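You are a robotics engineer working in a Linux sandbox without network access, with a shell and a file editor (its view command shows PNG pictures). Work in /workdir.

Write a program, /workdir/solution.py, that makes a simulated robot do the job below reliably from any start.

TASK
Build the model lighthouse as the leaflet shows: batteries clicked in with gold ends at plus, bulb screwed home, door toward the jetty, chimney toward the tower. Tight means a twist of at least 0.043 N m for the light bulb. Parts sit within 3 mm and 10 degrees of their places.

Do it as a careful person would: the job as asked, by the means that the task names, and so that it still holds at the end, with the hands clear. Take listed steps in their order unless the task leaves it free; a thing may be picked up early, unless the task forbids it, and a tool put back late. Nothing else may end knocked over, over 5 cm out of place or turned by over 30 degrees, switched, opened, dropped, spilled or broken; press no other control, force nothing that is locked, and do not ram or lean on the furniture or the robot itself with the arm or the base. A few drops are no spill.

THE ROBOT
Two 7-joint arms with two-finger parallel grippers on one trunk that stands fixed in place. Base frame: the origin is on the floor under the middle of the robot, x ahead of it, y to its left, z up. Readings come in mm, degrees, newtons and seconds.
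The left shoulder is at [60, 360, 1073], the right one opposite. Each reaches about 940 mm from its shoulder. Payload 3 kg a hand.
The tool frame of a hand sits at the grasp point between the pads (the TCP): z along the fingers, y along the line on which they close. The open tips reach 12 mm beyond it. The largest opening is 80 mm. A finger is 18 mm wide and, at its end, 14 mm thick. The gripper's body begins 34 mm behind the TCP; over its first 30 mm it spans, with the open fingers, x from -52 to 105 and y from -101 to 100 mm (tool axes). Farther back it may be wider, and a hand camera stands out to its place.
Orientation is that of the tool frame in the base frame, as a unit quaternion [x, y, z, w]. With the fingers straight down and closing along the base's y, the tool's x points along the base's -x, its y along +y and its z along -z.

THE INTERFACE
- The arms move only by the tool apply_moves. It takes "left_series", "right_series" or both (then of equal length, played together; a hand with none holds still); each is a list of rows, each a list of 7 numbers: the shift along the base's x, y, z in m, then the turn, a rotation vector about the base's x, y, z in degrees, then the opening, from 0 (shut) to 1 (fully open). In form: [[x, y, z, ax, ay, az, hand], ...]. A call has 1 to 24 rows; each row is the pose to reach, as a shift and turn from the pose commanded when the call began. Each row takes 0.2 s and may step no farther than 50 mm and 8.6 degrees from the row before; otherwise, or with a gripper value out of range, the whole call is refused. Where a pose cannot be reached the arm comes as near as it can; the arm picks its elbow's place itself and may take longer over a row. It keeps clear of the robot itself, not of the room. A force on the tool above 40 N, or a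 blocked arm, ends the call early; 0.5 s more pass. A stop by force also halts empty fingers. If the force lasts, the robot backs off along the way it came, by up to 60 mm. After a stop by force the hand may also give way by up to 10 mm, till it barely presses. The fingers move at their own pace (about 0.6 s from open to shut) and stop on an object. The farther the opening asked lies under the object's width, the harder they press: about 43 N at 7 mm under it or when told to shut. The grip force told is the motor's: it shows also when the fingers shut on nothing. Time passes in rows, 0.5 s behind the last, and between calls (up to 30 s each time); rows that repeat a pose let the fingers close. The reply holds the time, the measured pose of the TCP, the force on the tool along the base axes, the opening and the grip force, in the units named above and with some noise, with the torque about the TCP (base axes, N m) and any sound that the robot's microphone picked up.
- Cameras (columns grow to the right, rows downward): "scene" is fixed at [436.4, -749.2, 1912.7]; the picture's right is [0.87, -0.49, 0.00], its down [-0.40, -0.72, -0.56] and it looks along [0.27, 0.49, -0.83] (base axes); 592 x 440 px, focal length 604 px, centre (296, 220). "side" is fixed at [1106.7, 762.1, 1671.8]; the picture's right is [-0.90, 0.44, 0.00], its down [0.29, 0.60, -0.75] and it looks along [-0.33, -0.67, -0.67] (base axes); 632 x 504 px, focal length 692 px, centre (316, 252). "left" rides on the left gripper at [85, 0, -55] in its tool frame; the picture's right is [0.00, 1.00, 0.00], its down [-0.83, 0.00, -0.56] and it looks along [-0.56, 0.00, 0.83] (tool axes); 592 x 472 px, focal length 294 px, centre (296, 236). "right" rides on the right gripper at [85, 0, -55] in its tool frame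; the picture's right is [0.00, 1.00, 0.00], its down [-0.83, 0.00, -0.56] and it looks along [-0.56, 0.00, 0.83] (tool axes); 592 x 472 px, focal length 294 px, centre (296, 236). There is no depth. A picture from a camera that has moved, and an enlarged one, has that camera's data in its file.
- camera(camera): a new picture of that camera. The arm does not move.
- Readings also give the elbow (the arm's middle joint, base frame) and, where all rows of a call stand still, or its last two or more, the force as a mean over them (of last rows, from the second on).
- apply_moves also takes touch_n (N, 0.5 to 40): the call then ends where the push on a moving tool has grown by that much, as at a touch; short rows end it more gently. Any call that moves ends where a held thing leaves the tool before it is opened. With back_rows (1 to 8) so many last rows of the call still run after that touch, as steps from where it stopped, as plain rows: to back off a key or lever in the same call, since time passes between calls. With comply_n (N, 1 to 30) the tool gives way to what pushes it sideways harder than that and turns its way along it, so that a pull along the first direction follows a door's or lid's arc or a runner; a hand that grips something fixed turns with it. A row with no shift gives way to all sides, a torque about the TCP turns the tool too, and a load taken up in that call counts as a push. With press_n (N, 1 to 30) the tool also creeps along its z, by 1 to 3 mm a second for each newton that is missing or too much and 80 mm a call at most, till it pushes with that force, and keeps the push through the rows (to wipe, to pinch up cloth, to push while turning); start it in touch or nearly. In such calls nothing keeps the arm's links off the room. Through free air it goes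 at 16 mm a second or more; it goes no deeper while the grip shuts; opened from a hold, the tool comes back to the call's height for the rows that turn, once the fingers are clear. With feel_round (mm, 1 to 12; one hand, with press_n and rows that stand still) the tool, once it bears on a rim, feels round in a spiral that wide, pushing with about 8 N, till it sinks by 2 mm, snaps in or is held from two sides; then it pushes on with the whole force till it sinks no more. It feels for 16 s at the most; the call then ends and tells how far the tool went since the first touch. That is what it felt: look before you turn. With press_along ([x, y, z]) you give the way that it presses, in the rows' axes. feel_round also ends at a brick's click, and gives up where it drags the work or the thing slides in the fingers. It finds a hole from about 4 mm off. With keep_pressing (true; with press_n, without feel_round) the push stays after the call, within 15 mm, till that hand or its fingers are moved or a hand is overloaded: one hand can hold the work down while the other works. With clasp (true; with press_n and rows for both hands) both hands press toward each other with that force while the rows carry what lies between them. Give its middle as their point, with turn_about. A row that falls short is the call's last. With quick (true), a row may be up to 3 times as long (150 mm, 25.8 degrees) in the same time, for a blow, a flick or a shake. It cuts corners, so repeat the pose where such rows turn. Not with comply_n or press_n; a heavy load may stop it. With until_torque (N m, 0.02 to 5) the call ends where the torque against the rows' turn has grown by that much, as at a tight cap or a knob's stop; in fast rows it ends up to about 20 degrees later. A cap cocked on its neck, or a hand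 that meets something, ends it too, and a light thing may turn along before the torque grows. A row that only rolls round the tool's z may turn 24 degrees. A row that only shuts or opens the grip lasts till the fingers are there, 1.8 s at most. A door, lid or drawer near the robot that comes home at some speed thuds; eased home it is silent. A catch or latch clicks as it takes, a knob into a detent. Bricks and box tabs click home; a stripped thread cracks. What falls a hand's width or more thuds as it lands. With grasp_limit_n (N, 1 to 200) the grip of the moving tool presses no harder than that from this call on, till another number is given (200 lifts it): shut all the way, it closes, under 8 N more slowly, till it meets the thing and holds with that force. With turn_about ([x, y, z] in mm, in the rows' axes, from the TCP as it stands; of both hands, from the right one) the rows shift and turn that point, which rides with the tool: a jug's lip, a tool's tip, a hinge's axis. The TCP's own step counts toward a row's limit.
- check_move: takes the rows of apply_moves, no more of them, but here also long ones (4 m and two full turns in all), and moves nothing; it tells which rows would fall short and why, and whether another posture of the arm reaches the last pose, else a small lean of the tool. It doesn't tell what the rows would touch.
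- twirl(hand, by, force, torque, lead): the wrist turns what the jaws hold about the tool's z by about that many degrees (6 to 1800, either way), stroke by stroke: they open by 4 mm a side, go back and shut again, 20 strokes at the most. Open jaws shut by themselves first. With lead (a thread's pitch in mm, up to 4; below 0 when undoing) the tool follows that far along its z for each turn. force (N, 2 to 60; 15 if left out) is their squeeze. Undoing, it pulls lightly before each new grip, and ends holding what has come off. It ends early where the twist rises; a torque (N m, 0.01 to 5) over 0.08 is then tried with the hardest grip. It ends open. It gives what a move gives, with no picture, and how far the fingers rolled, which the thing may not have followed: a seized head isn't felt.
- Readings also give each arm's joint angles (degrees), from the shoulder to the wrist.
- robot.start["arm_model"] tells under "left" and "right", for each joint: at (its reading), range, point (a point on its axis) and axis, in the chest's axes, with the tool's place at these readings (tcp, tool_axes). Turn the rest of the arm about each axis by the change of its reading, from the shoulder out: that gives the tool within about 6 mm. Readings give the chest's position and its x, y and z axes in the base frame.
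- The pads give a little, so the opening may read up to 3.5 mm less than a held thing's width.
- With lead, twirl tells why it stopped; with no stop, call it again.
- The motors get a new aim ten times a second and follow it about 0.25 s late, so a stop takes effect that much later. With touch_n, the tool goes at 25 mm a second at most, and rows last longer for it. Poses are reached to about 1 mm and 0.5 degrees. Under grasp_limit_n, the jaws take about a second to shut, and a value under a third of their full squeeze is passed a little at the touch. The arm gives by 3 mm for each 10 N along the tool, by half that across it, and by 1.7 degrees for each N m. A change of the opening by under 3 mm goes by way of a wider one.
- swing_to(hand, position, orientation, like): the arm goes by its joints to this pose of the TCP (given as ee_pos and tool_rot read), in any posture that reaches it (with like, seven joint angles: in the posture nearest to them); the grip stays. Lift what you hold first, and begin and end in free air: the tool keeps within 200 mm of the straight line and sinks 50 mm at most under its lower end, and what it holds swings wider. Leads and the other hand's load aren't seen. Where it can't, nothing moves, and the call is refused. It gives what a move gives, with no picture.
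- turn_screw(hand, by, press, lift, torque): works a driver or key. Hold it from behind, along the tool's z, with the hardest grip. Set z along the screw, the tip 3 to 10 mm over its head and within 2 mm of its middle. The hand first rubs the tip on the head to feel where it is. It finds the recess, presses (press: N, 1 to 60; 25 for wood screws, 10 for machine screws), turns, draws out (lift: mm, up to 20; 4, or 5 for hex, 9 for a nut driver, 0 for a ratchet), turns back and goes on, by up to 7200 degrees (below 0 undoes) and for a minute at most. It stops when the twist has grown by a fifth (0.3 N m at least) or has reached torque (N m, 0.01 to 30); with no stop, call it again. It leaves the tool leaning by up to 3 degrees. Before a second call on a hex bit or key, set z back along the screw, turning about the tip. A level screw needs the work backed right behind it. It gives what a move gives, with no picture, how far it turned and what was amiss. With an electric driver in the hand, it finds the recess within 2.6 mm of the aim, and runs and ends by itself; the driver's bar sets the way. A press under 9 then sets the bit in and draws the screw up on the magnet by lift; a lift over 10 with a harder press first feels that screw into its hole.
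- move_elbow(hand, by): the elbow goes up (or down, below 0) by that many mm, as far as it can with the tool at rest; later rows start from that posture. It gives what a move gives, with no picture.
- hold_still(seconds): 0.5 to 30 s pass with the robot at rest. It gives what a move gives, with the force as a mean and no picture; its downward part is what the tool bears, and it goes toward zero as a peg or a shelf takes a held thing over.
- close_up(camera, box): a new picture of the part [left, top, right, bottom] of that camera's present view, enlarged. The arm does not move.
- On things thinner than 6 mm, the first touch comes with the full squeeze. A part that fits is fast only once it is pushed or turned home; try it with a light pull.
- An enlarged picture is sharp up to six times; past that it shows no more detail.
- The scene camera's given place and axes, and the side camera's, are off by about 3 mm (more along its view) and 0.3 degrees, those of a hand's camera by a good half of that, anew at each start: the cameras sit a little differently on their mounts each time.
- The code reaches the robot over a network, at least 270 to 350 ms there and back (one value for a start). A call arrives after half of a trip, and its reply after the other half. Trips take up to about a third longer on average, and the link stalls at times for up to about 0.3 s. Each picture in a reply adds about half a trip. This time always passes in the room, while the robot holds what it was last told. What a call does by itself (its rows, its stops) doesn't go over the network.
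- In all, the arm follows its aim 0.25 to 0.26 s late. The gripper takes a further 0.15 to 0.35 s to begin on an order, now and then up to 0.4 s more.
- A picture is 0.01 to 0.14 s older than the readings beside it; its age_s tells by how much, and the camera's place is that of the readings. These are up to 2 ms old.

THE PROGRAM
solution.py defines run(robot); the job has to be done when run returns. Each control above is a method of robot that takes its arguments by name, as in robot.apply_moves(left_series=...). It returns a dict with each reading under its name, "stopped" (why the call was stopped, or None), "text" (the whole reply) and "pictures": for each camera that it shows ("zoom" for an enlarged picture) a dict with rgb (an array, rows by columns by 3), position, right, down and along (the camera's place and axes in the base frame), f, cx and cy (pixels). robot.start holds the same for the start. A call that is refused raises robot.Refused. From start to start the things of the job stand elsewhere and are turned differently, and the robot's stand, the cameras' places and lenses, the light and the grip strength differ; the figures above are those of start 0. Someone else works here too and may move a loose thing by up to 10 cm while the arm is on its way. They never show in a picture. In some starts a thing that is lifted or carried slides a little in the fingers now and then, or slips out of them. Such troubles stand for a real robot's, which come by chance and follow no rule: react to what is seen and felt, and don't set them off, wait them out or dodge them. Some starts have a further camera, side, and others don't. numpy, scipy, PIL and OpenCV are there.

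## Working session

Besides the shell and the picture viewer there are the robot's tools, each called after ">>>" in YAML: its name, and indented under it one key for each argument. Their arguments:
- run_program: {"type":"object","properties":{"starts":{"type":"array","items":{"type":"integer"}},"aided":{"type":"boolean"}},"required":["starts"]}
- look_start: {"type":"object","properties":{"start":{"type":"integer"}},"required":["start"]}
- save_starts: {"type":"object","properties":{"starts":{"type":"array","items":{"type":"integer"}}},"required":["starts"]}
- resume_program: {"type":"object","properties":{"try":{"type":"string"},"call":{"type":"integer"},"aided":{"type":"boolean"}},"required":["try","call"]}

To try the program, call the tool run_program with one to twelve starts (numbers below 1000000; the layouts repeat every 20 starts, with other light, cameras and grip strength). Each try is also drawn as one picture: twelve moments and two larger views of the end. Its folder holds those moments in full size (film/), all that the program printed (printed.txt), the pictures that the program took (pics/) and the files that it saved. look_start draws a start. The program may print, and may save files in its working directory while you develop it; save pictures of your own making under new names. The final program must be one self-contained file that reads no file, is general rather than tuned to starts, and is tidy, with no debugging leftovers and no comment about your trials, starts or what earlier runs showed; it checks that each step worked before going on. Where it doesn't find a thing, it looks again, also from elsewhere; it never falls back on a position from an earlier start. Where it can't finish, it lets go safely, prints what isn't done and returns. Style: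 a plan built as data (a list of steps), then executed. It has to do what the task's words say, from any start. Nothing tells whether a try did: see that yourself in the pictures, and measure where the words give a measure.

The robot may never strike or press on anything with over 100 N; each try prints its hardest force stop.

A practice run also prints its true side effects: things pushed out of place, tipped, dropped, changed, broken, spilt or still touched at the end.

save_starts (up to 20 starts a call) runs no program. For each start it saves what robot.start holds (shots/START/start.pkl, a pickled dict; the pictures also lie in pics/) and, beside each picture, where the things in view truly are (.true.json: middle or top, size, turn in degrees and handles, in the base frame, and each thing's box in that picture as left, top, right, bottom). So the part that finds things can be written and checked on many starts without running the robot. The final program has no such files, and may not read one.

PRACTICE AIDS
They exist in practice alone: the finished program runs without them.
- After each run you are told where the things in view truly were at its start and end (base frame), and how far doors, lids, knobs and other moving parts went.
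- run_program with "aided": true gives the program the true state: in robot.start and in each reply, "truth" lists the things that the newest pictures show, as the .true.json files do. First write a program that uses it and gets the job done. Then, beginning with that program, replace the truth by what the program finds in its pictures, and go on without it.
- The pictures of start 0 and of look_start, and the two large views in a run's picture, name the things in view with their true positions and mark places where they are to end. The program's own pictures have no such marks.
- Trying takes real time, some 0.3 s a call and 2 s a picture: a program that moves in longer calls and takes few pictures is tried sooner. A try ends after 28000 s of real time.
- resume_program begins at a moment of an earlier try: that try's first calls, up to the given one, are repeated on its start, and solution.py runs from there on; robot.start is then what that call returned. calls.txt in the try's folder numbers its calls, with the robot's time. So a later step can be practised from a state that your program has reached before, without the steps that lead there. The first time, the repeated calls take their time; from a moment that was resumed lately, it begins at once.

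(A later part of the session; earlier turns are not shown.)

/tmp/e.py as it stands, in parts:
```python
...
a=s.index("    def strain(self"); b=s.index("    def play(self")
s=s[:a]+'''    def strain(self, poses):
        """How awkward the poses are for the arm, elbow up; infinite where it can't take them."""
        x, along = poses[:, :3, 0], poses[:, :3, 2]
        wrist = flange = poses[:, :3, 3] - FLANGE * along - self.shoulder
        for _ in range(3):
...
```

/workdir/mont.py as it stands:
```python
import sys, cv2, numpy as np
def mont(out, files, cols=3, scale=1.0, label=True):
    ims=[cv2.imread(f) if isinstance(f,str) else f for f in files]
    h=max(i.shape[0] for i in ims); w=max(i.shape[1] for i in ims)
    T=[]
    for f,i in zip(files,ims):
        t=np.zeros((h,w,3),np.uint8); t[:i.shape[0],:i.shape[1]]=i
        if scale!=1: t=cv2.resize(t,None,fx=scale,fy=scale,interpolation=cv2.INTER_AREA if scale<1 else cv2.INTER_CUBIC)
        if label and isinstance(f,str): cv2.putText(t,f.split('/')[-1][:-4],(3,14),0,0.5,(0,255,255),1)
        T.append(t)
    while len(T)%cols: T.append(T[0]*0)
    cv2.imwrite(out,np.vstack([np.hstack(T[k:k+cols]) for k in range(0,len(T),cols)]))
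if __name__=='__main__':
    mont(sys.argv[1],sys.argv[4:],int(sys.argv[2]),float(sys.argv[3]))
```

View /workdir/runs/039_start7313/film.png

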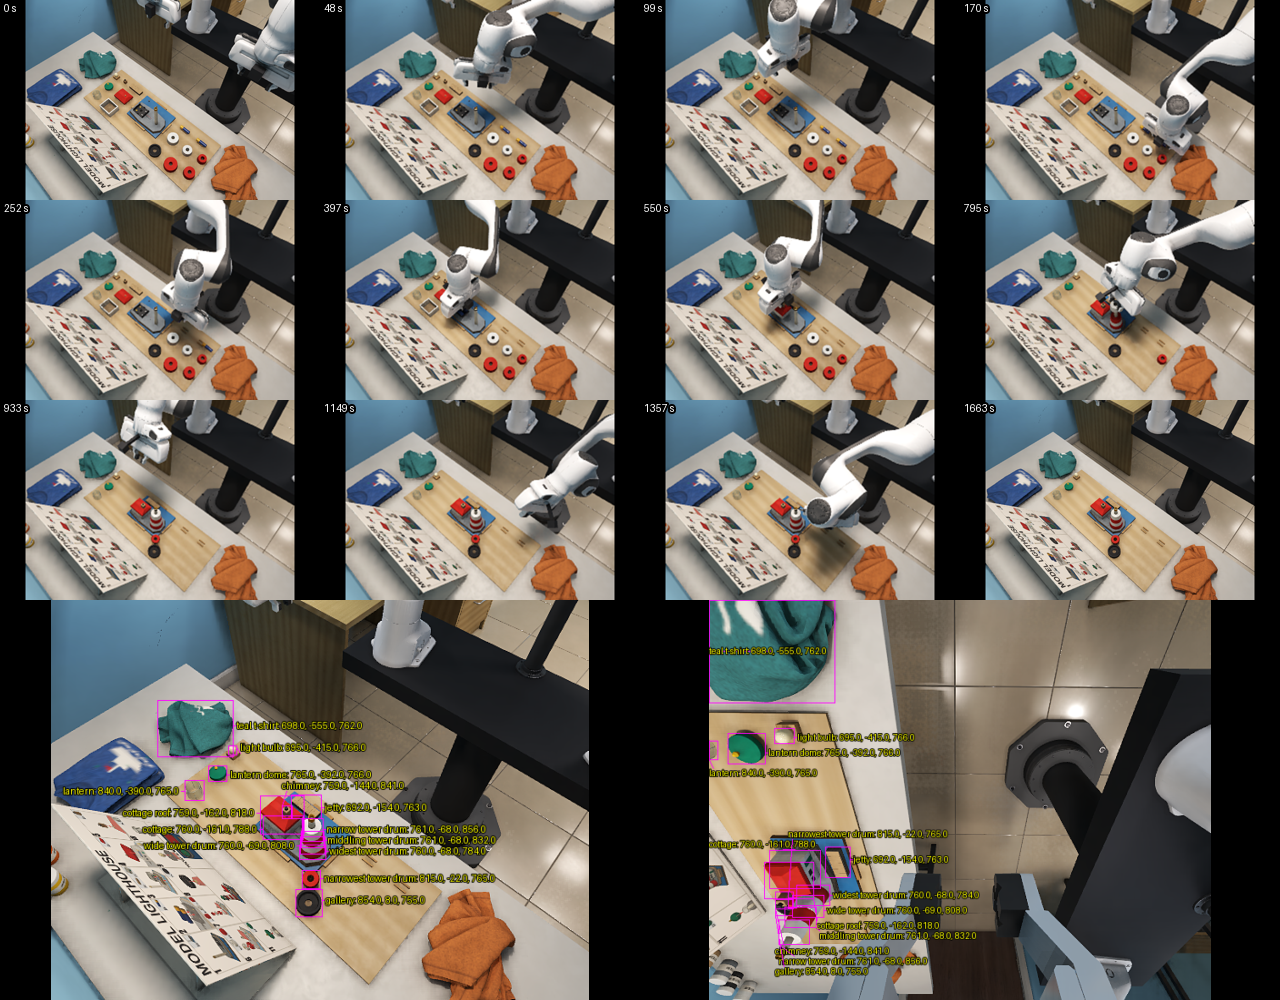

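```bash
cd /workdir && wc -l src/*.py && cat src/5_*.py | head -420
```

```text
  157 src/1_geometry.py
  206 src/2_kit.py
  253 src/3_sight.py
  203 src/4_arm.py
  424 src/5_planner.py
  617 src/6_builder.py
 1860 total
# ---------------------------------------------------------------- planning

TILTS = (0, 8, -8, 15, -15, 22, -22, 28, 33)    # of the hand against an upright part
LETTING_GO = 7      # how far the fingers open to let go
SWAY = 10           # the room left for a part to slide or swing in the fingers
RELAY = 6           # the cost of laying a part down on its way
SWEEP = 40          # how far a part is swept out of a tight place


@dataclass(eq=False)
class Part:
    kind: Kind
    pose: np.ndarray
    built_in: bool = False

    @property
    def cloud(self):
        return apply(self.pose, self.kind.shape.cloud)

    @property
    def middle(self):
        return apply(self.pose, self.kind.shape.middle)

    def covers(self, points):
        """Which points lie over or under the part."""
        shape = self.kind.shape
        level = np.c_[points[:, :2], np.full(len(points), self.middle[2])]
        return (abs(apply(inv(self.pose), level) - shape.middle) < shape.high - shape.middle).all(1)


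@dataclass(eq=False)
class Site:
    """What is known of the work place: the island, the parts, and the area that they lay in."""
    parts: list
    area: tuple = ((-np.inf, -np.inf), (np.inf, np.inf))
    stands: list = field(default_factory=list)

    @property
    def island(self):
        return self.parts[0]

    @property
    def floor(self):
        return self.island.pose[2, 3]

    def cloud(self):
        return np.vstack([part.cloud for part in self.parts]
                         + [apply(pose, kind.stand.cloud) for kind, pose in self.stands])

    def built_in(self):
        return [part for part in self.parts if part.built_in]

    def loose(self, kind):
        return [part for part in self.parts if part.kind is kind and not part.built_in]

    def forget(self, part):
        self.parts = [other for other in self.parts if other is not part]

    def without(self, part):
        return replace(self, parts=[other for other in self.parts if other is not part])

    def move_island(self, pose):
        change = pose @ inv(self.island.pose)
        for part in self.built_in():
            part.pose = change @ part.pose

    def screens(self, eye, point, radius, without=None):
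        """The parts that may hide from the eye what lies within radius of the point."""
        sight = np.linspace(eye, point, 30)
        return [(part.kind.shape, part.pose) for part in self.parts if part is not without
                and norm(sight - part.middle, axis=1).min() < radius + part.kind.shape.radius]

    def vacant(self, level, points):
        """Which places are free for a part: on the board or, at a higher level, on other things."""
        covered = np.array([part.covers(points) for part in self.parts])
        tall = [part is not self.island and part.cloud[:, 2].max() > self.floor + level + 6
                for part in self.parts]
        return ~covered[tall].any(0) & (covered.any(0) == (level > 0))

    def mark_area(self):
        """Notes the area that the kit takes up, and the stands that parts lie in."""
        cloud = self.cloud()[:, :2]
        self.area = cloud.min(0) - 4, cloud.max(0) + 4
        self.stands = [(part.kind, part.pose) for part in self.parts
                       if part.kind.stand and tilt_of(part.pose) < 10]

    def outside(self, points):
        """How far the points lie outside the kit's area."""
        return np.maximum(self.area[0] - points[..., :2], points[..., :2] - self.area[1]).max(-1)

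    def remoteness(self, points):
        """How deep the points lie in the strip behind the island's middle, hard to get at."""
        x, y = (points[..., :2] - self.island.pose[:2, 3]).T
        return np.maximum(np.minimum(x, ISLAND.shape.radius + 30 - abs(y)), 0)

    def sunk(self, points):
        """How deep the points dip into the clutter that may lie beside and behind the kit."""
        beyond = self.outside(np.maximum(points, (self.area[0][0], -np.inf, 0)))
        return (self.floor + 14 + np.clip(0.7 * beyond, 0, 70) - points[..., 2]).max(-1)

    def berths(self, kind):
        """The free poses for a part of that kind in the stands."""
        others = KDTree(np.vstack([part.cloud[:, :2] for part in self.parts]))
        poses = [pose @ frame((x, 0, 0)) @ turn for owner, pose in self.stands if owner is kind
                 for x in kind.berths for turn in spins(2)]
        return [pose for pose in poses
                if others.query(apply(pose, kind.shape.cloud)[:, :2])[0].min() > 8]

    def clearings(self, part, shoulders, attitudes, count):
        """Poses for a part in free places of the board: near it, roomy and within easy reach."""
        others, radius = KDTree(self.cloud()[:, :2]), part.kind.shape.radius
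        spots = np.mgrid[tuple(slice(low, high, 8) for low, high in zip(*self.area))]
        spots = spots.reshape(2, -1).T
        spots = spots[(self.outside(spots) < -0.6 * radius)
                      & ~np.any([other.covers(spots) for other in self.parts], axis=0)]
        room = others.query(spots)[0] - radius
        reach = KDTree(np.array(shoulders)[:, :2]).query(spots)[0]
        costs = (norm(spots - part.middle[:2], axis=1) + 4 * np.maximum(45 - room, 0)
                 + 2 * np.maximum(reach - 720, 0))
        chosen, poses = [], []
        for spot in spots[room > -0.2 * radius][costs[room > -0.2 * radius].argsort()]:
            if len(chosen) < count and all(norm(spot - other) > 35 for other in chosen):
                chosen.append(spot)
        for spot, attitude in itertools.product(chosen, attitudes):
            alike = part.kind.alike(attitude)
            for yaw in np.arange(0, 360 / alike, 45) if alike else [0]:
                pose = frame((*spot, self.floor)) @ spin(heading(self.island.pose[:, 0]) + yaw)
                cloud = apply(pose @ attitude, part.kind.shape.cloud)
                if self.outside(cloud).max() < 0 and others.query(cloud[:, :2])[0].min() > 10:
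                    poses.append(pose @ attitude)
        return poses


@dataclass(eq=False)
class Grasp:
    """How a part is held and, once that is planned, where it is taken and set down."""
    arm: Arm
    part: Part
    grip: Grip
    hold: np.ndarray            # the part's pose in the tool frame
    cost: float
    pick: np.ndarray = None     # the part's pose where it is taken, in the turn that suits the hand
    place: np.ndarray = None    # the same where it is let go
    rise: float = 0             # how high over that place the hand has to stop
    rest: np.ndarray = None     # the pose that it then comes to on the board; None in its seat

    @property
    def opening(self):
        return min(self.grip.width + self.grip.gap, WIDEST)

    def tool(self, pose, height=0):
        """The tool's pose with the part at that height over a pose."""
        return raised(pose @ inv(self.hold), height)


@dataclass(eq=False)
class Sweep:
    """A level stroke of the fingertips."""
    arm: Arm
    opening: float
    start: np.ndarray
    shift: np.ndarray
    cost: float


def cheapest(grasps):
    feasible = [grasp for grasp in grasps if grasp and grasp.cost < np.inf]
    return min(feasible, key=lambda grasp: grasp.cost, default=None)


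def plain_holds(kind, grip):
    """Tool poses, in the part's frame, that come from its top; with their costs."""
    for tilt in TILTS:
        if abs(tilt) <= grip.lean:
            sine, cosine = np.sin(np.radians(tilt)), np.cos(np.radians(tilt))
            at = (6 * sine, 0, grip.low + 12 * cosine + 9 * abs(sine))
            yield tool_pose(at, 0, tilt=tilt), 0


def slanting_holds(kind, grip):
    """Tool poses that come from any side, for a part that has fallen over; with their costs."""
    if abs(grip.aside) < 1 and kind.lies != (UPRIGHT,):
        waist = (0, 0, np.clip(kind.shape.middle[2], grip.low + 4, grip.low + 6.5))
        cloud = apply(spin(90 - grip.across), kind.shape.cloud)
        for tilt in range(-180, 180, 12):
            tool = tool_pose(waist, 0, tilt=tilt)
            back = max(0, -30 - apply(inv(tool), cloud)[:, 2].min())
            for x, z, cost in ((0, 0, 2), (0, 7, 3), (6, 8, 4), (-6, 8, 4)):
                yield tool @ frame((x, 0, -max(z, back))), cost


class Planner:
    """Plans how a part gets to its seat: straight, or laid down and taken anew on the way."""

    def __init__(self, site, arms, part, shunned=()):
        self.site, self.arms, self.part, self.shunned = site.without(part), arms, part, shunned
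        self.kind, self.cloud = part.kind, self.site.cloud()

    def grasps(self, family, tight=False):
        """The holds of a family for both hands; tight ones come down with less room to spare."""
        found = []
        for arm, grip in itertools.product(self.arms, self.kind.grips):
            grip = replace(grip, gap=8, cost=grip.cost + 4) if tight else grip
            for side in (0, 180) if self.kind.symmetry == 1 or grip.aside else (0,):
                axes = spin(grip.across - 90) @ frame((0, grip.aside, 0), (0, 0, side))
                for tool, cost in family(self.kind, replace(grip, across=grip.across + side)):
                    found.append(Grasp(arm, self.part, grip, inv(axes @ tool), grip.cost + cost))
        return found

    def clearings(self, attitudes, count):
        return self.site.clearings(self.part, [arm.shoulder for arm in self.arms], attitudes, count)

    def upright_rests(self):
        upright = [attitude for attitude in self.kind.attitudes() if tilt_of(attitude) < 10]
        return self.site.berths(self.kind) or self.clearings(upright, 6)

    def any_rests(self):
        return self.site.berths(self.kind) + self.clearings(self.kind.attitudes(), 3)

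    def awkwardness(self, arm, tools):
        """The costs of these tool poses, apart from the things around them."""
        corners = (tools[:, :3, :3] @ HAND_CORNERS.T + tools[:, :3, 3:]).transpose(0, 2, 1)
        *_, roll, tilt = arm.stance(tools).T
        costs = (np.maximum(arm.strain(tools), arm.strain(raised(tools, 80))) + abs(roll) / 5
                 + np.maximum(self.site.sunk(corners), 0) / 10 + np.maximum(tilt / 24, -tilt / 14))
        for who, tool in self.shunned:
            near = abs(tools - tool)[:, :3] < (0.3, 0.3, 0.3, 15)
            costs += 4 * (who is arm) * near.all((1, 2))
        return np.where(corners[..., 2].min(1) < self.site.floor + 5, np.inf, costs)

    def approach(self, grasp, poses, opening, fall=0, extra=0):
        """Of these poses of the part, the one that the hand comes down to best.

        Gives the cost, the pose, and how far above it (at most by fall) the hand must stop.
        """
        best, tools = (np.inf, None, 0), poses @ inv(grasp.hold)
        usable = ((abs(tools[:, 2, 1]) < 0.45) & (tools[:, 2, 2] < -0.3) & (
            lowest(tools, fingertips(opening)) > lowest(poses, self.kind.shape.cloud) + 0.5))
        if not usable.any():
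            return best
        poses, tools, boxes = poses[usable], tools[usable], hand_boxes(grasp.grip.width, opening)
        costs = self.awkwardness(grasp.arm, tools) + (extra + 0 * usable)[usable]
        for k in costs.argsort()[:40]:
            if costs[k] >= best[0]:
                break
            for margin, price in ((1, 4), (2.5, 2), (4, 1), (8, 0)):
                rise = max(0, headroom(tools[k], boxes, self.cloud, margin))
                if rise > fall:
                    break
                if costs[k] + price + 4 * rise / (fall + 1) < best[0]:
                    best = costs[k] + price + 4 * rise / (fall + 1), poses[k], rise
        return best

    def taking(self, grasp, pose):
        cost, pick, _ = self.approach(grasp, self.kind.turns(pose), grasp.opening)
        return grasp.cost + cost, pick

    def seating(self, grasp, seat, fall):
        cost, place, rise = self.approach(
            grasp, self.kind.turns(seat), grasp.grip.width + LETTING_GO, fall, grasp.grip.risk)
        return replace(grasp, cost=cost, place=place, rise=rise, rest=None)

    def leanings(self, rest):
        """The poses from which the part, let go, sinks to that rest; and their costs."""
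        spot = frame((*apply(rest, self.kind.shape.middle)[:2], self.site.floor))
        leans = (12, 22) if tilt_of(rest) < 10 else (12,)
        turns = [UPRIGHT] + [apply(spin(heading(rest[:, 1]) + side), (lean, 0, 0))
                             for lean in leans for side in range(0, 360, 45)]
        poses = [self.kind.turns(spot @ self.kind.lying(frame(turn=turn) @ rest)) for turn in turns]
        return np.concatenate(poses), np.repeat(norm(turns, axis=1) / 2.5, len(poses[0]))

    def laying(self, grasp, rest, poses, extra=0):
        cost, place, _ = self.approach(grasp, poses, grasp.grip.width + LETTING_GO, extra=extra)
        return replace(grasp, cost=cost, place=place, rise=0, rest=rest)

    def search(self, grasps, rests, seat, fall, leaning=False):
        """The first move of the cheapest way to the seat, with the part laid down at any rests."""
        landings = [self.leanings(rest) if leaning else (self.kind.turns(rest),) for rest in rests]
        taking = cache(lambda grasp, k: self.taking(grasp, rests[k])[0])
        laying = cache(lambda grasp, k: self.laying(grasp, rests[k], *landings[k]))
        firsts = {grasp: self.taking(grasp, self.part.pose) for grasp in grasps}
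        firsts = {grasp: first for grasp, first in firsts.items() if first[0] < np.inf}
        if not firsts:
            return None
        onward = {grasp: self.seating(grasp, seat, fall) for grasp in (grasps if rests else firsts)}
        for _ in range(3 if leaning else 1):
            ends = {grasp: end.cost for grasp, end in onward.items() if end.cost < np.inf}
            for k in range(len(rests)):
                rest_of_way = RELAY + min((taking(grasp, k) + cost for grasp, cost in ends.items()),
                                          default=np.inf)
                for grasp in onward if leaning else firsts:
                    if rest_of_way < onward[grasp].cost:
                        move = laying(grasp, k)
                        if move.cost + rest_of_way < onward[grasp].cost:
                            onward[grasp] = replace(move, cost=move.cost + rest_of_way)
            best = cheapest(replace(onward[grasp], pick=pick, cost=cost + onward[grasp].cost)
                            for grasp, (cost, pick) in firsts.items())
            if best:
                return best

    def next_move(self, seat, fall):
        """The next move on the part's way to its seat, or None if there is no way."""
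        plain, tight = self.grasps(plain_holds), self.grasps(plain_holds, tight=True)
        move = self.search(plain, [], seat, fall)
        if not move or move.cost > 16:
            move = self.search(plain + tight, self.upright_rests(), seat, fall)
        return move or self.search(tight + self.grasps(slanting_holds, tight=True),
                                   self.any_rests(), seat, fall, leaning=True)

    def put_down(self, grasp):
        """The best way to get the part out of the hand: where it was taken, or in a free place."""
        for rests in ([grasp.pick], self.upright_rests(), self.any_rests()):
            move = cheapest(self.laying(grasp, rest, *self.leanings(rest)) for rest in rests)
            if move:
                return move
        return replace(grasp, place=grasp.pick, rest=grasp.pick)

    def move_aside(self):
        """The best move that lays the part upright somewhere else, or None."""
        rests = [rest for rest in self.upright_rests()
                 if norm(rest[:2, 3] - self.part.pose[:2, 3]) > 40]
        moves = []
        for grasp in self.grasps(plain_holds) + self.grasps(plain_holds, tight=True):
            cost, pick = self.taking(grasp, self.part.pose)
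            if cost < np.inf:
                move = cheapest(self.laying(grasp, rest, self.kind.turns(rest)) for rest in rests)
                moves.append(move and replace(move, pick=pick, cost=cost + move.cost))
        return cheapest(moves)

    def ways_out(self):
        """The level directions in which the part can be swept to more room, with their costs."""
        cloud = self.part.cloud
        walls = KDTree(self.cloud[self.cloud[:, 2] > cloud[:, 2].min() + 3, :2])
        for way in spins(16)[:, :3, 0]:
            rooms = [walls.query((cloud + share * SWEEP * way)[:, :2])[0].min()
                     for share in (0, 0.25, 0.5, 0.75, 1)]
            if min(rooms) > min(rooms[0] - 2, 3) and rooms[-1] > 4:
                goal = self.part.middle + SWEEP * way
                offsets = self.cloud - goal
                crowding = (offsets[:, 2] / 2 - norm(offsets[:, :2], axis=1)).max() + 60
                yield way, (max(crowding, 0) + max(self.site.outside(goal) + 15, 0)
                            + self.site.remoteness(goal)) / 3

    def sweeps(self, arm, way, opening, finger):
        """Ways for a fingertip to push the part from behind or to drag it by its top."""
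        cloud, middle = self.part.cloud, self.part.middle
        bottom, top = cloud[:, 2].min(), cloud[:, 2].max()
        tools = np.array([tool_pose((0, 0, 0), yaw, tilt=tilt) @ frame((0, finger, -12))
                          for yaw in range(0, 360, 15) for tilt in (0, -12, -22, 15, 30, 45)])
        tools[:, 2, 3] -= lowest(tools, fingertips(opening))
        behind = ((middle - cloud) @ way).max() + 20
        for back, height, price in ((behind, bottom + 4, 0), (behind, top - 5, 4), (0, top - 2, 8)):
            starts = frame((*(middle - back * way)[:2], height)) @ tools
            shift = (max(back - 20, 0) + SWEEP + 10) * way
            costs = price + np.maximum(self.awkwardness(arm, starts),
                                       self.awkwardness(arm, frame(shift) @ starts))
            for start, cost in zip(starts, costs):
                yield Sweep(arm, opening, start, shift, cost)

    def sweep_out(self):
        """The best sweep that gets the part out of a place where it can't be gripped, or None."""
        hands = itertools.product(self.arms, ((0, 0), (WIDEST, 47), (WIDEST, -47)))
        sweeps = [replace(sweep, cost=sweep.cost + price)
                  for (arm, fingers), (way, price) in itertools.product(hands, self.ways_out())
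                  for sweep in self.sweeps(arm, way, *fingers) if sweep.cost < np.inf]
        for sweep in sorted(sweeps, key=lambda sweep: sweep.cost):
            boxes = hand_boxes(sweep.opening, sweep.opening)
            if all(headroom(frame(share * sweep.shift) @ sweep.start, boxes, self.cloud, 2) <= 0
                   for share in (0, 0.25, 0.5, 0.75, 1)):
                return sweep


def route(site, arm, goal, held=None):
    """Poses on the way to a goal, clear of all things. A part is carried as low as may be."""
    boxes, load = hand_boxes(0, arm.width if held else WIDEST), HAND_CORNERS
    cloud = site.without(held and held.part).cloud()
    start, end = arm.stance(arm.pose), arm.stance(goal)
    if held:
        load = apply(held.hold, held.part.kind.shape.cloud)
        boxes = np.r_[boxes, [[load.min(0) - SWAY, load.max(0) + SWAY]]]
        start[2] = end[2] = min(start[2], end[2])

    def heights(poses, margin):
        return poses[:, 2, 3] + [
            max(0, headroom(pose, boxes, cloud, margin), site.sunk(apply(pose, HAND_CORNERS)) + 30,
                site.sunk(apply(pose, load)) + 6) for pose in poses]

    def toll(poses):
        at = poses[:, :3, 3]
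        return (((heights(poses, 14) - site.floor) / 40) ** 3 * (1 + site.island.covers(at) / 2)
                + np.minimum(arm.strain(poses), 1000) + np.maximum(site.outside(at) + 25, 0)
                + site.remoteness(at) * 0.7 + 1)

    far = norm((end - start)[:2]) > 60
    stances = detour(start, end, toll) if held and far else drawn_in(start, end, arm)
    path = np.array([arm.pose, *path_through(stances, 18 if held else 24)])
    needs = maximum_filter1d(heights(path, 10), 3)
    rising, falling = np.maximum.accumulate(needs), np.maximum.accumulate(needs[::-1])[::-1]
    path[:, 2, 3] = np.minimum(rising, falling)
    return [*path, goal]


def drawn_in(start, end, arm):
    """The stances of a straight way, drawn in toward the shoulder as far as the reach demands."""
    line = np.linspace(start, end, 5)
    inward = np.pad(unit(arm.shoulder[:2] - line[1:-1, :2]), ((1, 1), (0, 4)))
    return min((line + pull * inward for pull in range(0, 200, 40)),
               key=lambda way: np.isinf(arm.strain(np.array(path_through(way, 24)))).sum())


def detour(start, end, toll):
    """The stances, beside the straight line and turned from it, that cost the least toll."""
    count = int(norm((end - start)[:2]) / 25) + 1
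    ahead = (end - start) / count
    cells = np.mgrid[-1:count + 3, -5:6, -6:7].reshape(3, -1).T
    stances = start + cells @ [ahead, (-ahead[1], ahead[0], 0, 0, 0, 0), (0, 0, 0, 15, 0, 0)]
    tolls = toll(np.array([tool_pose(s[:3], *s[3:]) for s in stances]))
    lattice = KDTree(cells)
    first, last = lattice.query([(0, 0, 0), (count, 0, 0)])[1]
    links = lattice.sparse_distance_matrix(lattice, 1.8).tocsr().multiply(tolls)
```

```bash
cd /workdir && python3 - <<'E'
import cv2,glob,os
from mont import mont
ims=[]
for n in ('436_zoom','446_zoom','450_zoom','465_zoom','481_zoom','498_zoom','512_zoom','525_zoom','540_zoom','598_zoom','627_zoom','656_zoom'):
    im=cv2.imread(f'runs/039_start7313/pics/{n}.png'); im=cv2.resize(im,(400,400)); cv2.putText(im,str(n),(3,25),0,0.8,(0,255,255),2); ims.append(im)
mont('v/a.png',ims,4,0.75)
E
for f in replay r4 drop; do echo "== $f"; cat dev/$f.py; done; sed -n '395,440p' runs/039_start7313/calls.txt | tr '\n' ';'
```

```text
== replay
import sys,os,glob,pickle,re,time
sys.path.insert(0,'/workdir')
from solution import *
np.set_printoptions(precision=1,suppress=True,linewidth=200)
def load(run,start):
    d=f'/workdir/runs/{run:03d}_start{start}'
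    V=pickle.load(open(d+'/views.pkl','rb'))
    P=[p for p in sorted(glob.glob(d+'/pics/*.png'),key=lambda p:int(os.path.basename(p).split('_')[0])) if not os.path.basename(p).startswith('000')]
    assert len(P)==len(V),(len(P),len(V))
    log=open(d+'/log.txt').read().split('\n')
    cal=[l for l in log if ' CAL ' in l][0]; m=re.search(r'CAL \[(.*?)\] (\S+)',cal)
    I=frame([float(x) for x in m.group(1).split()],(0,0,float(m.group(2))))
    out=[]; G={s:white_balance(dict(rgb=cv2.imread(d+f'/pics/000_{s}.png')[:,:,::-1])) for s in('left','right')}
    for v,p in zip(V,P):
        out.append(dict(gains=G[v[1]],n=v[0],side=v[1],pose=v[2],f=v[3],centre=v[4],arm=v[5],width=v[6],path=p,call=int(os.path.basename(p).split('_')[0]),zoom='zoom' in p))
    return out,I,log
def mkview(v,screens=()):
    rgb=cv2.imread(v['path'])[:,:,::-1]
    fingers=[(FINGER_SHAPE,v['arm']@spin(s)@frame((0,v['width']/2,0))) for s in (0,180)]
    return View(dict(f=v['f'],cx=v['centre'][0]+.5,cy=v['centre'][1]+.5,rgb=rgb),v['gains'],v['pose'],[*fingers,*screens])
def built(I,k):
    return Site([Part(ISLAND,I,True)]+[Part(s.kind,I@frame(s.seat),True) for s in PLAN[:k]])
def draw(view,kind,pose,text):
    im=np.ascontiguousarray(view.image[:,:,::-1]).astype(np.uint8)
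    with suppress(Trouble):
        for u in view.outline(kind.shape,inv(view.pose)@pose)[1]: cv2.circle(im,tuple(np.round(u*16).astype(int).tolist()),14,(255,0,255),-1,cv2.LINE_AA,4)
    cv2.putText(im,text,(3,20),0,0.7,(0,255,255),2); return im
== r4
from p2 import *
import solution
arms,parts,I,site=setup(0)
src=open('/workdir/solution.py').read()
i=src.index('def detour'); j=src.index('# ------',i)
for back in (1,3):
  exec(src[i:j].replace('-1:count + 3','-%d:count + 3'%back),solution.__dict__)
  for y in (9.5,40,69,130):
    b=parts[ORDER[0]]; site.parts=[p for p in site.parts if p.kind is not BATTERY or p is b]
    b.pose=b.pose.copy(); b.pose[:2,3]=(690.5,y)
    for step in PLAN[:2]:
        seat=I@frame(step.seat)
        g=Planner(site,arms,b).next_move(seat,step.fall)
        if g.rest is not None: continue
        g.arm.pose=g.tool(g.pick); g.arm.width=g.grip.width; t=time.process_time()
        R=np.array(route(site,g.arm,g.tool(g.place,step.entry+22),g)); S=g.arm.stance(R)
        print(back,y,'%.1fs'%(time.process_time()-t),len(R),'zmax %.0f'%S[:,2].max(),' '.join('%.0f,%.0f,%.0f/%.0f'%tuple(s[:4]) for s in S[::4]))
== drop


# ======== development: drops injected on purpose, to practise the recovery
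_DROP={}; _RNG=[None]
_ins=Builder.insert
def _insert(self,step):
    k=PLAN.index(step)
    if _RNG[0] is None:
        seed=int(abs(self.arms[0].robot.start['left_ee_pos'][0])*10+abs(self.arms[0].robot.start['right_ee_pos'][1])*1000)+DROP_SEED
        _RNG[0]=r=np.random.default_rng(seed)
        for j in r.choice(DROP_FROM,DROP_N,replace=False): _DROP[int(j)]=r.uniform(0.15,1)
        _log('DROPS',_DROP)
    if k in _DROP:
        g=self.held; arm=g.arm; f=_DROP.pop(k)
        way=route(self.site,arm,g.tool(g.place,step.entry+12+SWAY),g)
        poses=path_through(arm.stance(np.array([arm.pose,*way])),20); n=max(2,int(f*len(poses)))
        arm.play(poses[:n]); arm.opening=min(80,g.grip.width+10); arm.play((poses[n:]+poses[-1:]*4)[:4]); arm.set_opening(0)
        _log('DROPPED',g.part.kind.name,(arm.pose@g.hold)[:3,3])
        raise Trouble('dropped on purpose')
    _ins(self,step)
Builder.insert=_insert
395 950.4 s apply_moves;396 955.8 s apply_moves;397 957.8 s apply_moves;398 958.2 s close_up;399 977.9 s apply_moves;400 980.8 s apply_moves;401 982.5 s apply_moves;402 984.0 s apply_moves;403 985.6 s apply_moves;404 987.2 s apply_moves;405 990.0 s apply_moves;406 993.5 s apply_moves;407 996.2 s apply_moves;408 997.9 s apply_moves;409 1000.0 s apply_moves;410 1005.4 s apply_moves;411 1010.6 s apply_moves;412 1011.0 s close_up;413 1017.1 s apply_moves;414 1020.0 s apply_moves;415 1022.1 s swing_to;416 1027.0 s apply_moves;417 1027.4 s camera;418 1028.2 s close_up;419 1029.3 s close_up;420 1030.5 s close_up;421 1032.7 s close_up;422 1034.0 s close_up;423 1035.1 s close_up;424 1048.2 s apply_moves;425 1053.6 s apply_moves;426 1055.7 s apply_moves;427 1056.1 s close_up;428 1074.3 s apply_moves;429 1079.5 s apply_moves;430 1081.3 s apply_moves;431 1083.0 s apply_moves;432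 1084.5 s apply_moves;433 1086.0 s apply_moves;434 1087.5 s apply_moves;435 1089.0 s apply_moves;436 1091.8 s apply_moves;437 1095.2 s apply_moves;438 1097.9 s apply_moves;439 1099.7 s apply_moves;440 1101.8 s apply_moves;
```

View /workdir/v/a.png

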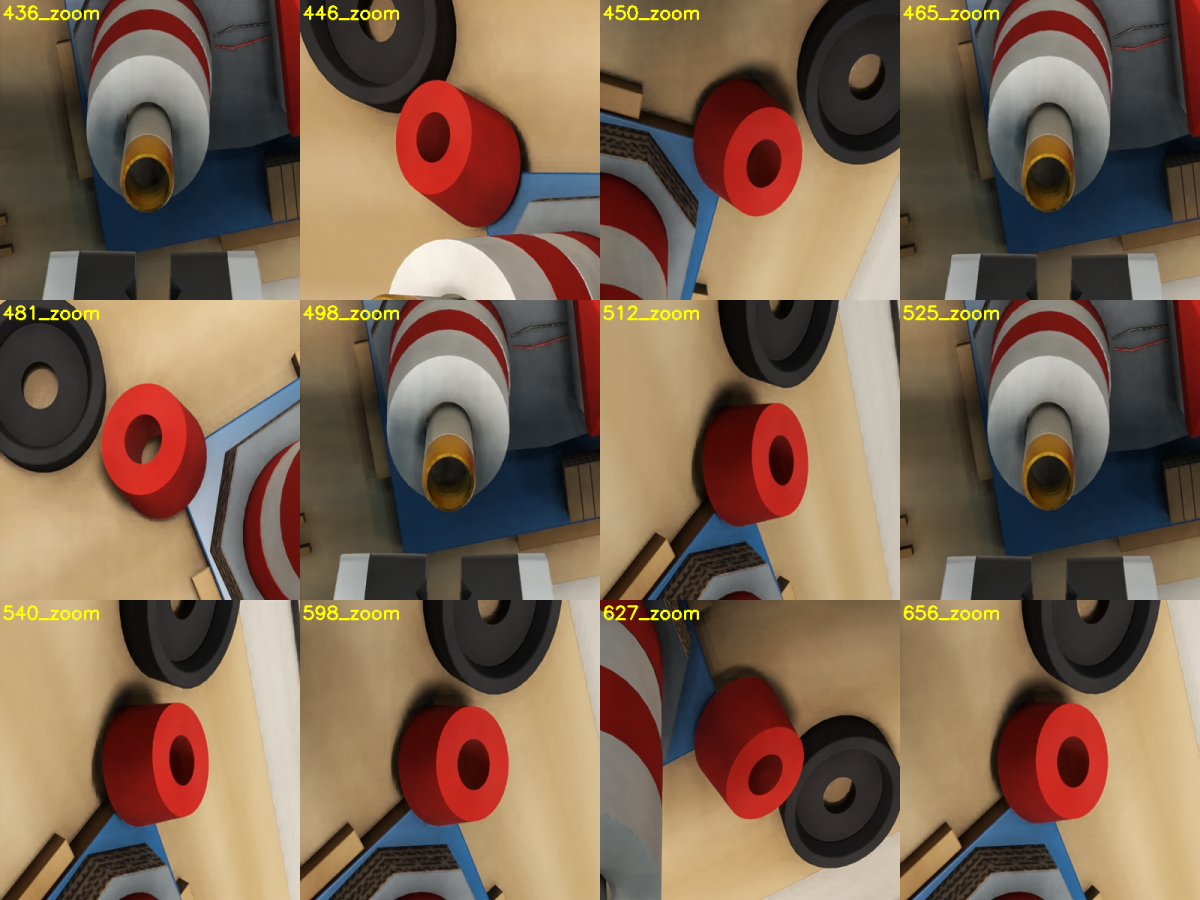

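```bash
cd /workdir && cat src/4_arm.py; sed -n 1,12p src/6_builder.py; sed -n 252,312p src/6_builder.py
```

```text
# ---------------------------------------------------------------- the arms

FINGERS_DOWN = np.diag([-1.0, 1.0, -1.0, 1.0])
WIDEST = 80
VIEWING_DISTANCE = 190
UPPER_ARM, FOREARM, WRIST_OFFSET, FLANGE, LONGEST_STRETCH = 327, 393, 88, 207, 708
FOREARM_DROOP = np.radians(12)      # of the forearm's axis under the line from elbow to wrist
POSTURE_AT_REST = [0, -25, 0, 146, 0, 58, -100]

# The hand in the tool frame: a finger as (thickness, from z, to z), the rest as boxes.
FINGER = [(15, 3, 12), (17.5, -8, 3), (27, -34, -8)]
FINGER_SHAPE = Shape([block(18, thick, *span, y=thick / 2) for thick, *span in FINGER])
HAND = [((-32, -101, -100), (32, 101, -34)), ((-52, -16, -70), (-30, 16, -34)),
        ((32, -22, -85), (110, 22, -40)), ((-60, -60, -270), (60, 60, -100))]
HAND_CORNERS = np.array([corner for box in HAND for corner in itertools.product(*zip(*box))])


def tool_pose(at, yaw, roll=0, tilt=0):
    """Fingers down, then swung toward the camera's side by tilt and turned by yaw."""
    return frame(at) @ spin(yaw) @ frame(turn=(roll, tilt, 0)) @ FINGERS_DOWN


def path_through(stances, stride):
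    """Tool poses from the first stance (left out) through the others, at most a stride apart."""
    poses = []
    for a, b in zip(stances, stances[1:]):
        count = int(max(norm((b - a)[:3]) / stride, norm((b - a)[3:]) / 7.5)) + 1
        poses += [tool_pose(s[:3], *s[3:]) for s in np.linspace(a, b, count + 1)[1:]]
    return poses


def fingertips(opening):
    return rect(18, opening + 30, 12)


def hand_boxes(narrowest, widest):
    """The room that the hand takes while its opening goes from one width to the other."""
    fingers = [np.sort([(-9, side * narrowest / 2, top), (9, side * (widest / 2 + thick), tip)], 0)
               for thick, top, tip in FINGER for side in (-1, 1)]
    return np.array(HAND + fingers, float)


def headroom(pose, boxes, cloud, margin):
    """How far above the pose the boxes, coming straight down, get within margin of the cloud."""
    reach = abs(boxes[:, 1] - boxes[:, 0] + 2 * margin) @ abs(pose[:3, :3]).T / 2
    middles = apply(pose, boxes.mean(1))
    low, high = (middles - reach).min(0), (middles + reach).max(0) + 1000 * UP
    cloud = cloud[((low < cloud) & (cloud < high)).all(1)]
    up = np.where(abs(pose[2, :3]) < 1e-6, 1e-6, pose[2, :3])
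    points = apply(inv(pose), cloud)[:, None]
    one, other = (points - boxes[:, 0] + margin) / up, (points - boxes[:, 1] - margin) / up
    enters, leaves = np.minimum(one, other).max(2), np.maximum(one, other).min(2)
    return leaves[enters < leaves].max(initial=-np.inf)


def camera_turn(picture):
    axes = np.array([picture[axis] for axis in ("right", "down", "along")]).T
    return frame(turn=Rotation.from_matrix(axes).as_rotvec(degrees=True))


class Arm:
    """One arm with its gripper and camera."""

    def __init__(self, robot, side):
        self.robot, self.side, self.sign = robot, side, 1 if side == "left" else -1
        start, picture = robot.start, robot.start["pictures"][side]
        self.shoulder = np.add(start["chest position"], start["arm_model"][side]["point"][1])
        self.rest = tool_pose(self.shoulder + (390, 90 * self.sign, -20), -90 * self.sign)
        self.opening = WIDEST
        self.note(start)
        self.lens = inv(self.pose) @ frame(picture["position"]) @ camera_turn(picture)
        self.mounting = inv(camera_turn(picture)) @ frame(-self.pose[:3, 3]) @ self.pose
        self.gains = white_balance(picture)
        self.whole_view = View(picture, self.gains, self.pose @ self.lens)

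    def call(self, control, **arguments):
        try:
            return getattr(self.robot, control)(**arguments)
        except self.robot.Refused as refusal:
            raise Trouble(f"{control} was refused: {refusal}") from refusal

    def note(self, reply):
        turn = Rotation.from_quat(reply[f"{self.side}_tool_rot"]).as_rotvec(degrees=True)
        self.pose = frame(reply[f"{self.side}_ee_pos"], turn)
        self.width = reply[f"{self.side}_gripper_width"]
        self.twist = abs(reply[f"{self.side}_joint angles"][2])
        self.reply = reply

    @property
    def eye(self):
        return (self.pose @ self.lens)[:3, 3]

    @property
    def resting(self):
        return norm(self.pose[:3, 3] - self.rest[:3, 3]) < 10

    def stance(self, pose):
        """Poses as x, y, z, yaw, roll and tilt; the yaw is unwound into the wrist's range."""
        x, y, z, at = (pose @ FINGERS_DOWN).T[:, :3]
        middle = heading((at.T - self.shoulder).T) - 45 * self.sign
        yaw = middle + wrap(heading((x[0] + y[1], x[1] - y[0])) - middle)
        scale = np.degrees(1) / np.sinc(np.arccos(np.clip(z[2], -0.99, 1)) / np.pi)
        return np.array([*at, yaw, scale * y[2], -scale * x[2]]).T

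    def strain(self, poses):
        """How awkward the poses are for the arm, elbow up; infinite where it can't take them."""
        x, along = poses[:, :3, 0], poses[:, :3, 2]
        wrist = flange = poses[:, :3, 3] - FLANGE * along - self.shoulder
        for _ in range(3):
            stretch, out = norm(wrist, axis=1, keepdims=True), unit(wrist * (1, 1, 0))
            cosine = (stretch ** 2 + FOREARM ** 2 - UPPER_ARM ** 2) / (2 * FOREARM * stretch)
            pitch = np.arccos(cosine.clip(-1, 1)) - np.arcsin(unit(wrist)[:, 2:]) + FOREARM_DROOP
            forearm, level = np.cos(pitch) * out - np.sin(pitch) * UP, np.cross(UP, out)
            hinge = unit(np.cross(forearm, along) + 0.35 * level)
            offset = unit(np.cross(along, hinge))
            wrist = flange - WRIST_OFFSET * offset
        stretch, wound = norm(wrist, axis=1), heading([dot(-x, offset), dot(-x, hinge)])
        wound = abs(wrap(wound + 45 * self.sign))
        return np.where((stretch > LONGEST_STRETCH) | (wound > 152) | (dot(hinge, level) < 0.1),
                        np.inf, np.maximum(stretch - 670, 0) / 12 + (wound / 150) ** 4)

    def facing(self, target, yaw, lean):
        """The pose that points the hand at a target, leaning away from the shoulder."""
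        pose = (spin(heading(target - self.shoulder)) @ frame(turn=(0, -lean, 0))
                @ spin(self.sign * yaw) @ FINGERS_DOWN)
        return frame(target - VIEWING_DISTANCE * pose[:3, 2]) @ pose

    def play(self, poses, **options):
        """Runs through the poses. Tells whether a touch ended the move."""
        start = self.pose
        for first in range(0, len(poses), 22):
            batch = poses[first:first + 22]
            rows = [[*(pose[:3, 3] - start[:3, 3]) / 1000, *turn_between(start, pose),
                     self.opening / WIDEST] for pose in batch]
            self.note(self.call("apply_moves", **{f"{self.side}_series": rows}, **options))
            stopped, start = self.reply["stopped"], batch[-1]
            if stopped and "touch_n" in options and "changed by" in stopped:
                return True
            if stopped:
                raise Trouble(f"the {self.side} arm stopped: {stopped}")
        return False

    def go(self, *waypoints, stride=40, **options):
        """Moves along straight lines and comes to rest. Tells whether a touch ended the move."""
        poses = path_through(self.stance(np.array([self.pose, *waypoints])), stride)
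        return self.play(poses + 2 * poses[-1:], **options)

    def lift(self, height, stride=10):
        self.go(raised(self.pose, height), stride=stride)

    def settle(self, goal, tolerance=0.4):
        """Moves to a pose nearby and corrects what the arm misses it by."""
        if norm((goal - self.pose)[:2, 3]) > 45:
            raise Trouble(f"the {self.side} arm hasn't got near its aim")
        for _ in range(6):
            self.go(goal, stride=15)
            miss = self.pose[:3, 3] - goal[:3, 3]
            if norm(miss[:2]) < tolerance and norm(turn_between(self.pose, goal)) < 1:
                return
        if norm(miss) > 3:
            raise Trouble(f"the {self.side} arm stays {norm(miss):.0f} mm short of its aim")

    def untwist(self):
        """Takes out the twist that the upper arm gathers on its ways. The hand must be at rest."""
        position, turn = self.rest[:3, 3], Rotation.from_matrix(self.rest[:3, :3])
        with suppress(Trouble):
            self.note(self.call("swing_to", hand=self.side, position=position.tolist(),
                                orientation=turn.as_quat().tolist(), like=POSTURE_AT_REST))

    def set_opening(self, opening, **options):
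        self.opening = min(opening, WIDEST)
        self.play([self.pose] * 2, **options)

    def holds(self, grip):
        """Whether the shut fingers still have the thing between them."""
        self.note(self.call("hold_still", seconds=1))
        return grip.fits(self.width)

    def twirl(self, **options):
        """Turns what the fingers hold. Tells whether it got tight."""
        self.note(self.call("twirl", hand=self.side, **options))
        self.opening = self.width
        return "torque" in (self.reply["stopped"] or "")

    def view(self, around=None, radius=0, screens=()):
        """A new picture of the hand's camera: whole, or enlarged around a point."""
        if around is None:
            picture = self.call("camera", camera=self.side)["pictures"][self.side]
            self.gains = white_balance(picture)
        else:
            whole, seen = self.whole_view, apply(inv(self.pose @ self.lens), around)
            half = max(whole.f * radius / max(seen[2], 1), 40) * np.array([1.25, 1])
            box = np.clip(whole.pixels(seen) + [-half, half], 0, whole.size).round().astype(int)
            if (box[1] - box[0]).min() < 40:
                raise Trouble("the place is out of the camera's sight")
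            reply = self.call("close_up", camera=self.side, box=box.ravel().tolist())
            picture = reply["pictures"]["zoom"]
        self.pose = frame(self.pose[:3, 3]) @ camera_turn(picture) @ self.mounting
        fingers = [(FINGER_SHAPE, self.pose @ spin(side) @ frame((0, self.width / 2, 0)))
                   for side in (0, 180)]
        return View(picture, self.gains, self.pose @ self.lens, [*fingers, *screens])


# ---------------------------------------------------------------- finding things

ABSENT = 0.3        # the share of a part's edges under which it is taken to be gone
SURE = 0.55         # the same, from which a fit is believed
GOOD = 0.72         # the same, from which no better fit is looked for
VIEWPOINTS = [(700, 200, 1040), (715, 110, 1000), (680, 350, 1000), (560, 200, 1040)]
TABLE_HEIGHTS = (750, 720, 780, 690, 810)
LEVELS = (0, 9, 24)     # of the board, the island's water and its rock

# How far a pose may be off: shifts along x, y, z, and turns about them.
ON_THE_LEVEL = (4, 4, 0, 0, 0, 6)
ANYHOW = (4, 4, 5, 7, 7, 6)
                self.find_island(arm, view)
                self.calibrate()
                self.survey()
                self.site.mark_area()
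                return
            except Trouble as trouble:
                print(f"finding the kit: {trouble}")
                self.site = None
        raise Trouble("the kit couldn't be made out from any viewpoint")


def leant_poses(kind, pose):
    """The pose, and that part propped up on one side or another."""
    middle = apply(pose, kind.shape.middle)
    return [pose] + [frame(middle + 4 * UP, apply(spin(side), (18, 0, 0))) @ frame(-middle) @ pose
                     for side in range(0, 360, 60)]


# ---------------------------------------------------------------- building

ATTEMPTS = 10       # at each step
ROUNDS = 3          # of building, and of mending what the inspection finds
HOVER = 60

# How far a part may lie beside its seat and over it.
SNUG, PASSABLE, UNFASTENED = (2.2, 2), (2.8, 2.6), (4.4, 7)


@dataclass(frozen=True)
class Step:
    """A part, its seat in the island's frame, and how it is made fast there."""
    kind: Kind
    seat: tuple
    entry: float        # how high over the seat it begins to engage
    fall: float = 0     # how high over the seat it may be let go
    fasten: str = ""

    def stands_on(self, other):
        upper, lower = (Part(step.kind, frame(step.seat)) for step in (self, other))
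        return upper.middle[2] > lower.middle[2] and lower.covers(upper.middle[None])[0]


class Builder(Surveyor):
    """Carries out the steps of a plan."""

    def __init__(self, robot, plan):
        super().__init__(robot, [step.kind for step in plan])
        self.seating = None     # the last grasp by which this step's part went to its seat
        self.built = {}         # the part of each step that is done

    def planner(self, part, site=None):
        return Planner(site or self.site, self.arms, part, self.shunned)

    def grip(self, grasp):
        """Comes down over the part, makes sure that it is between the fingers, and grips it."""
        arm, part = grasp.arm, grasp.part
        arm.opening = grasp.opening
        self.shunned.append((arm, grasp.tool(grasp.pick)))
        self.travel(arm, grasp.tool(grasp.pick, HOVER))
        self.look(arm, part, grasp.pick, ON_THE_LEVEL)
        grasp.pick, tool = part.pose, grasp.tool(part.pose)
```

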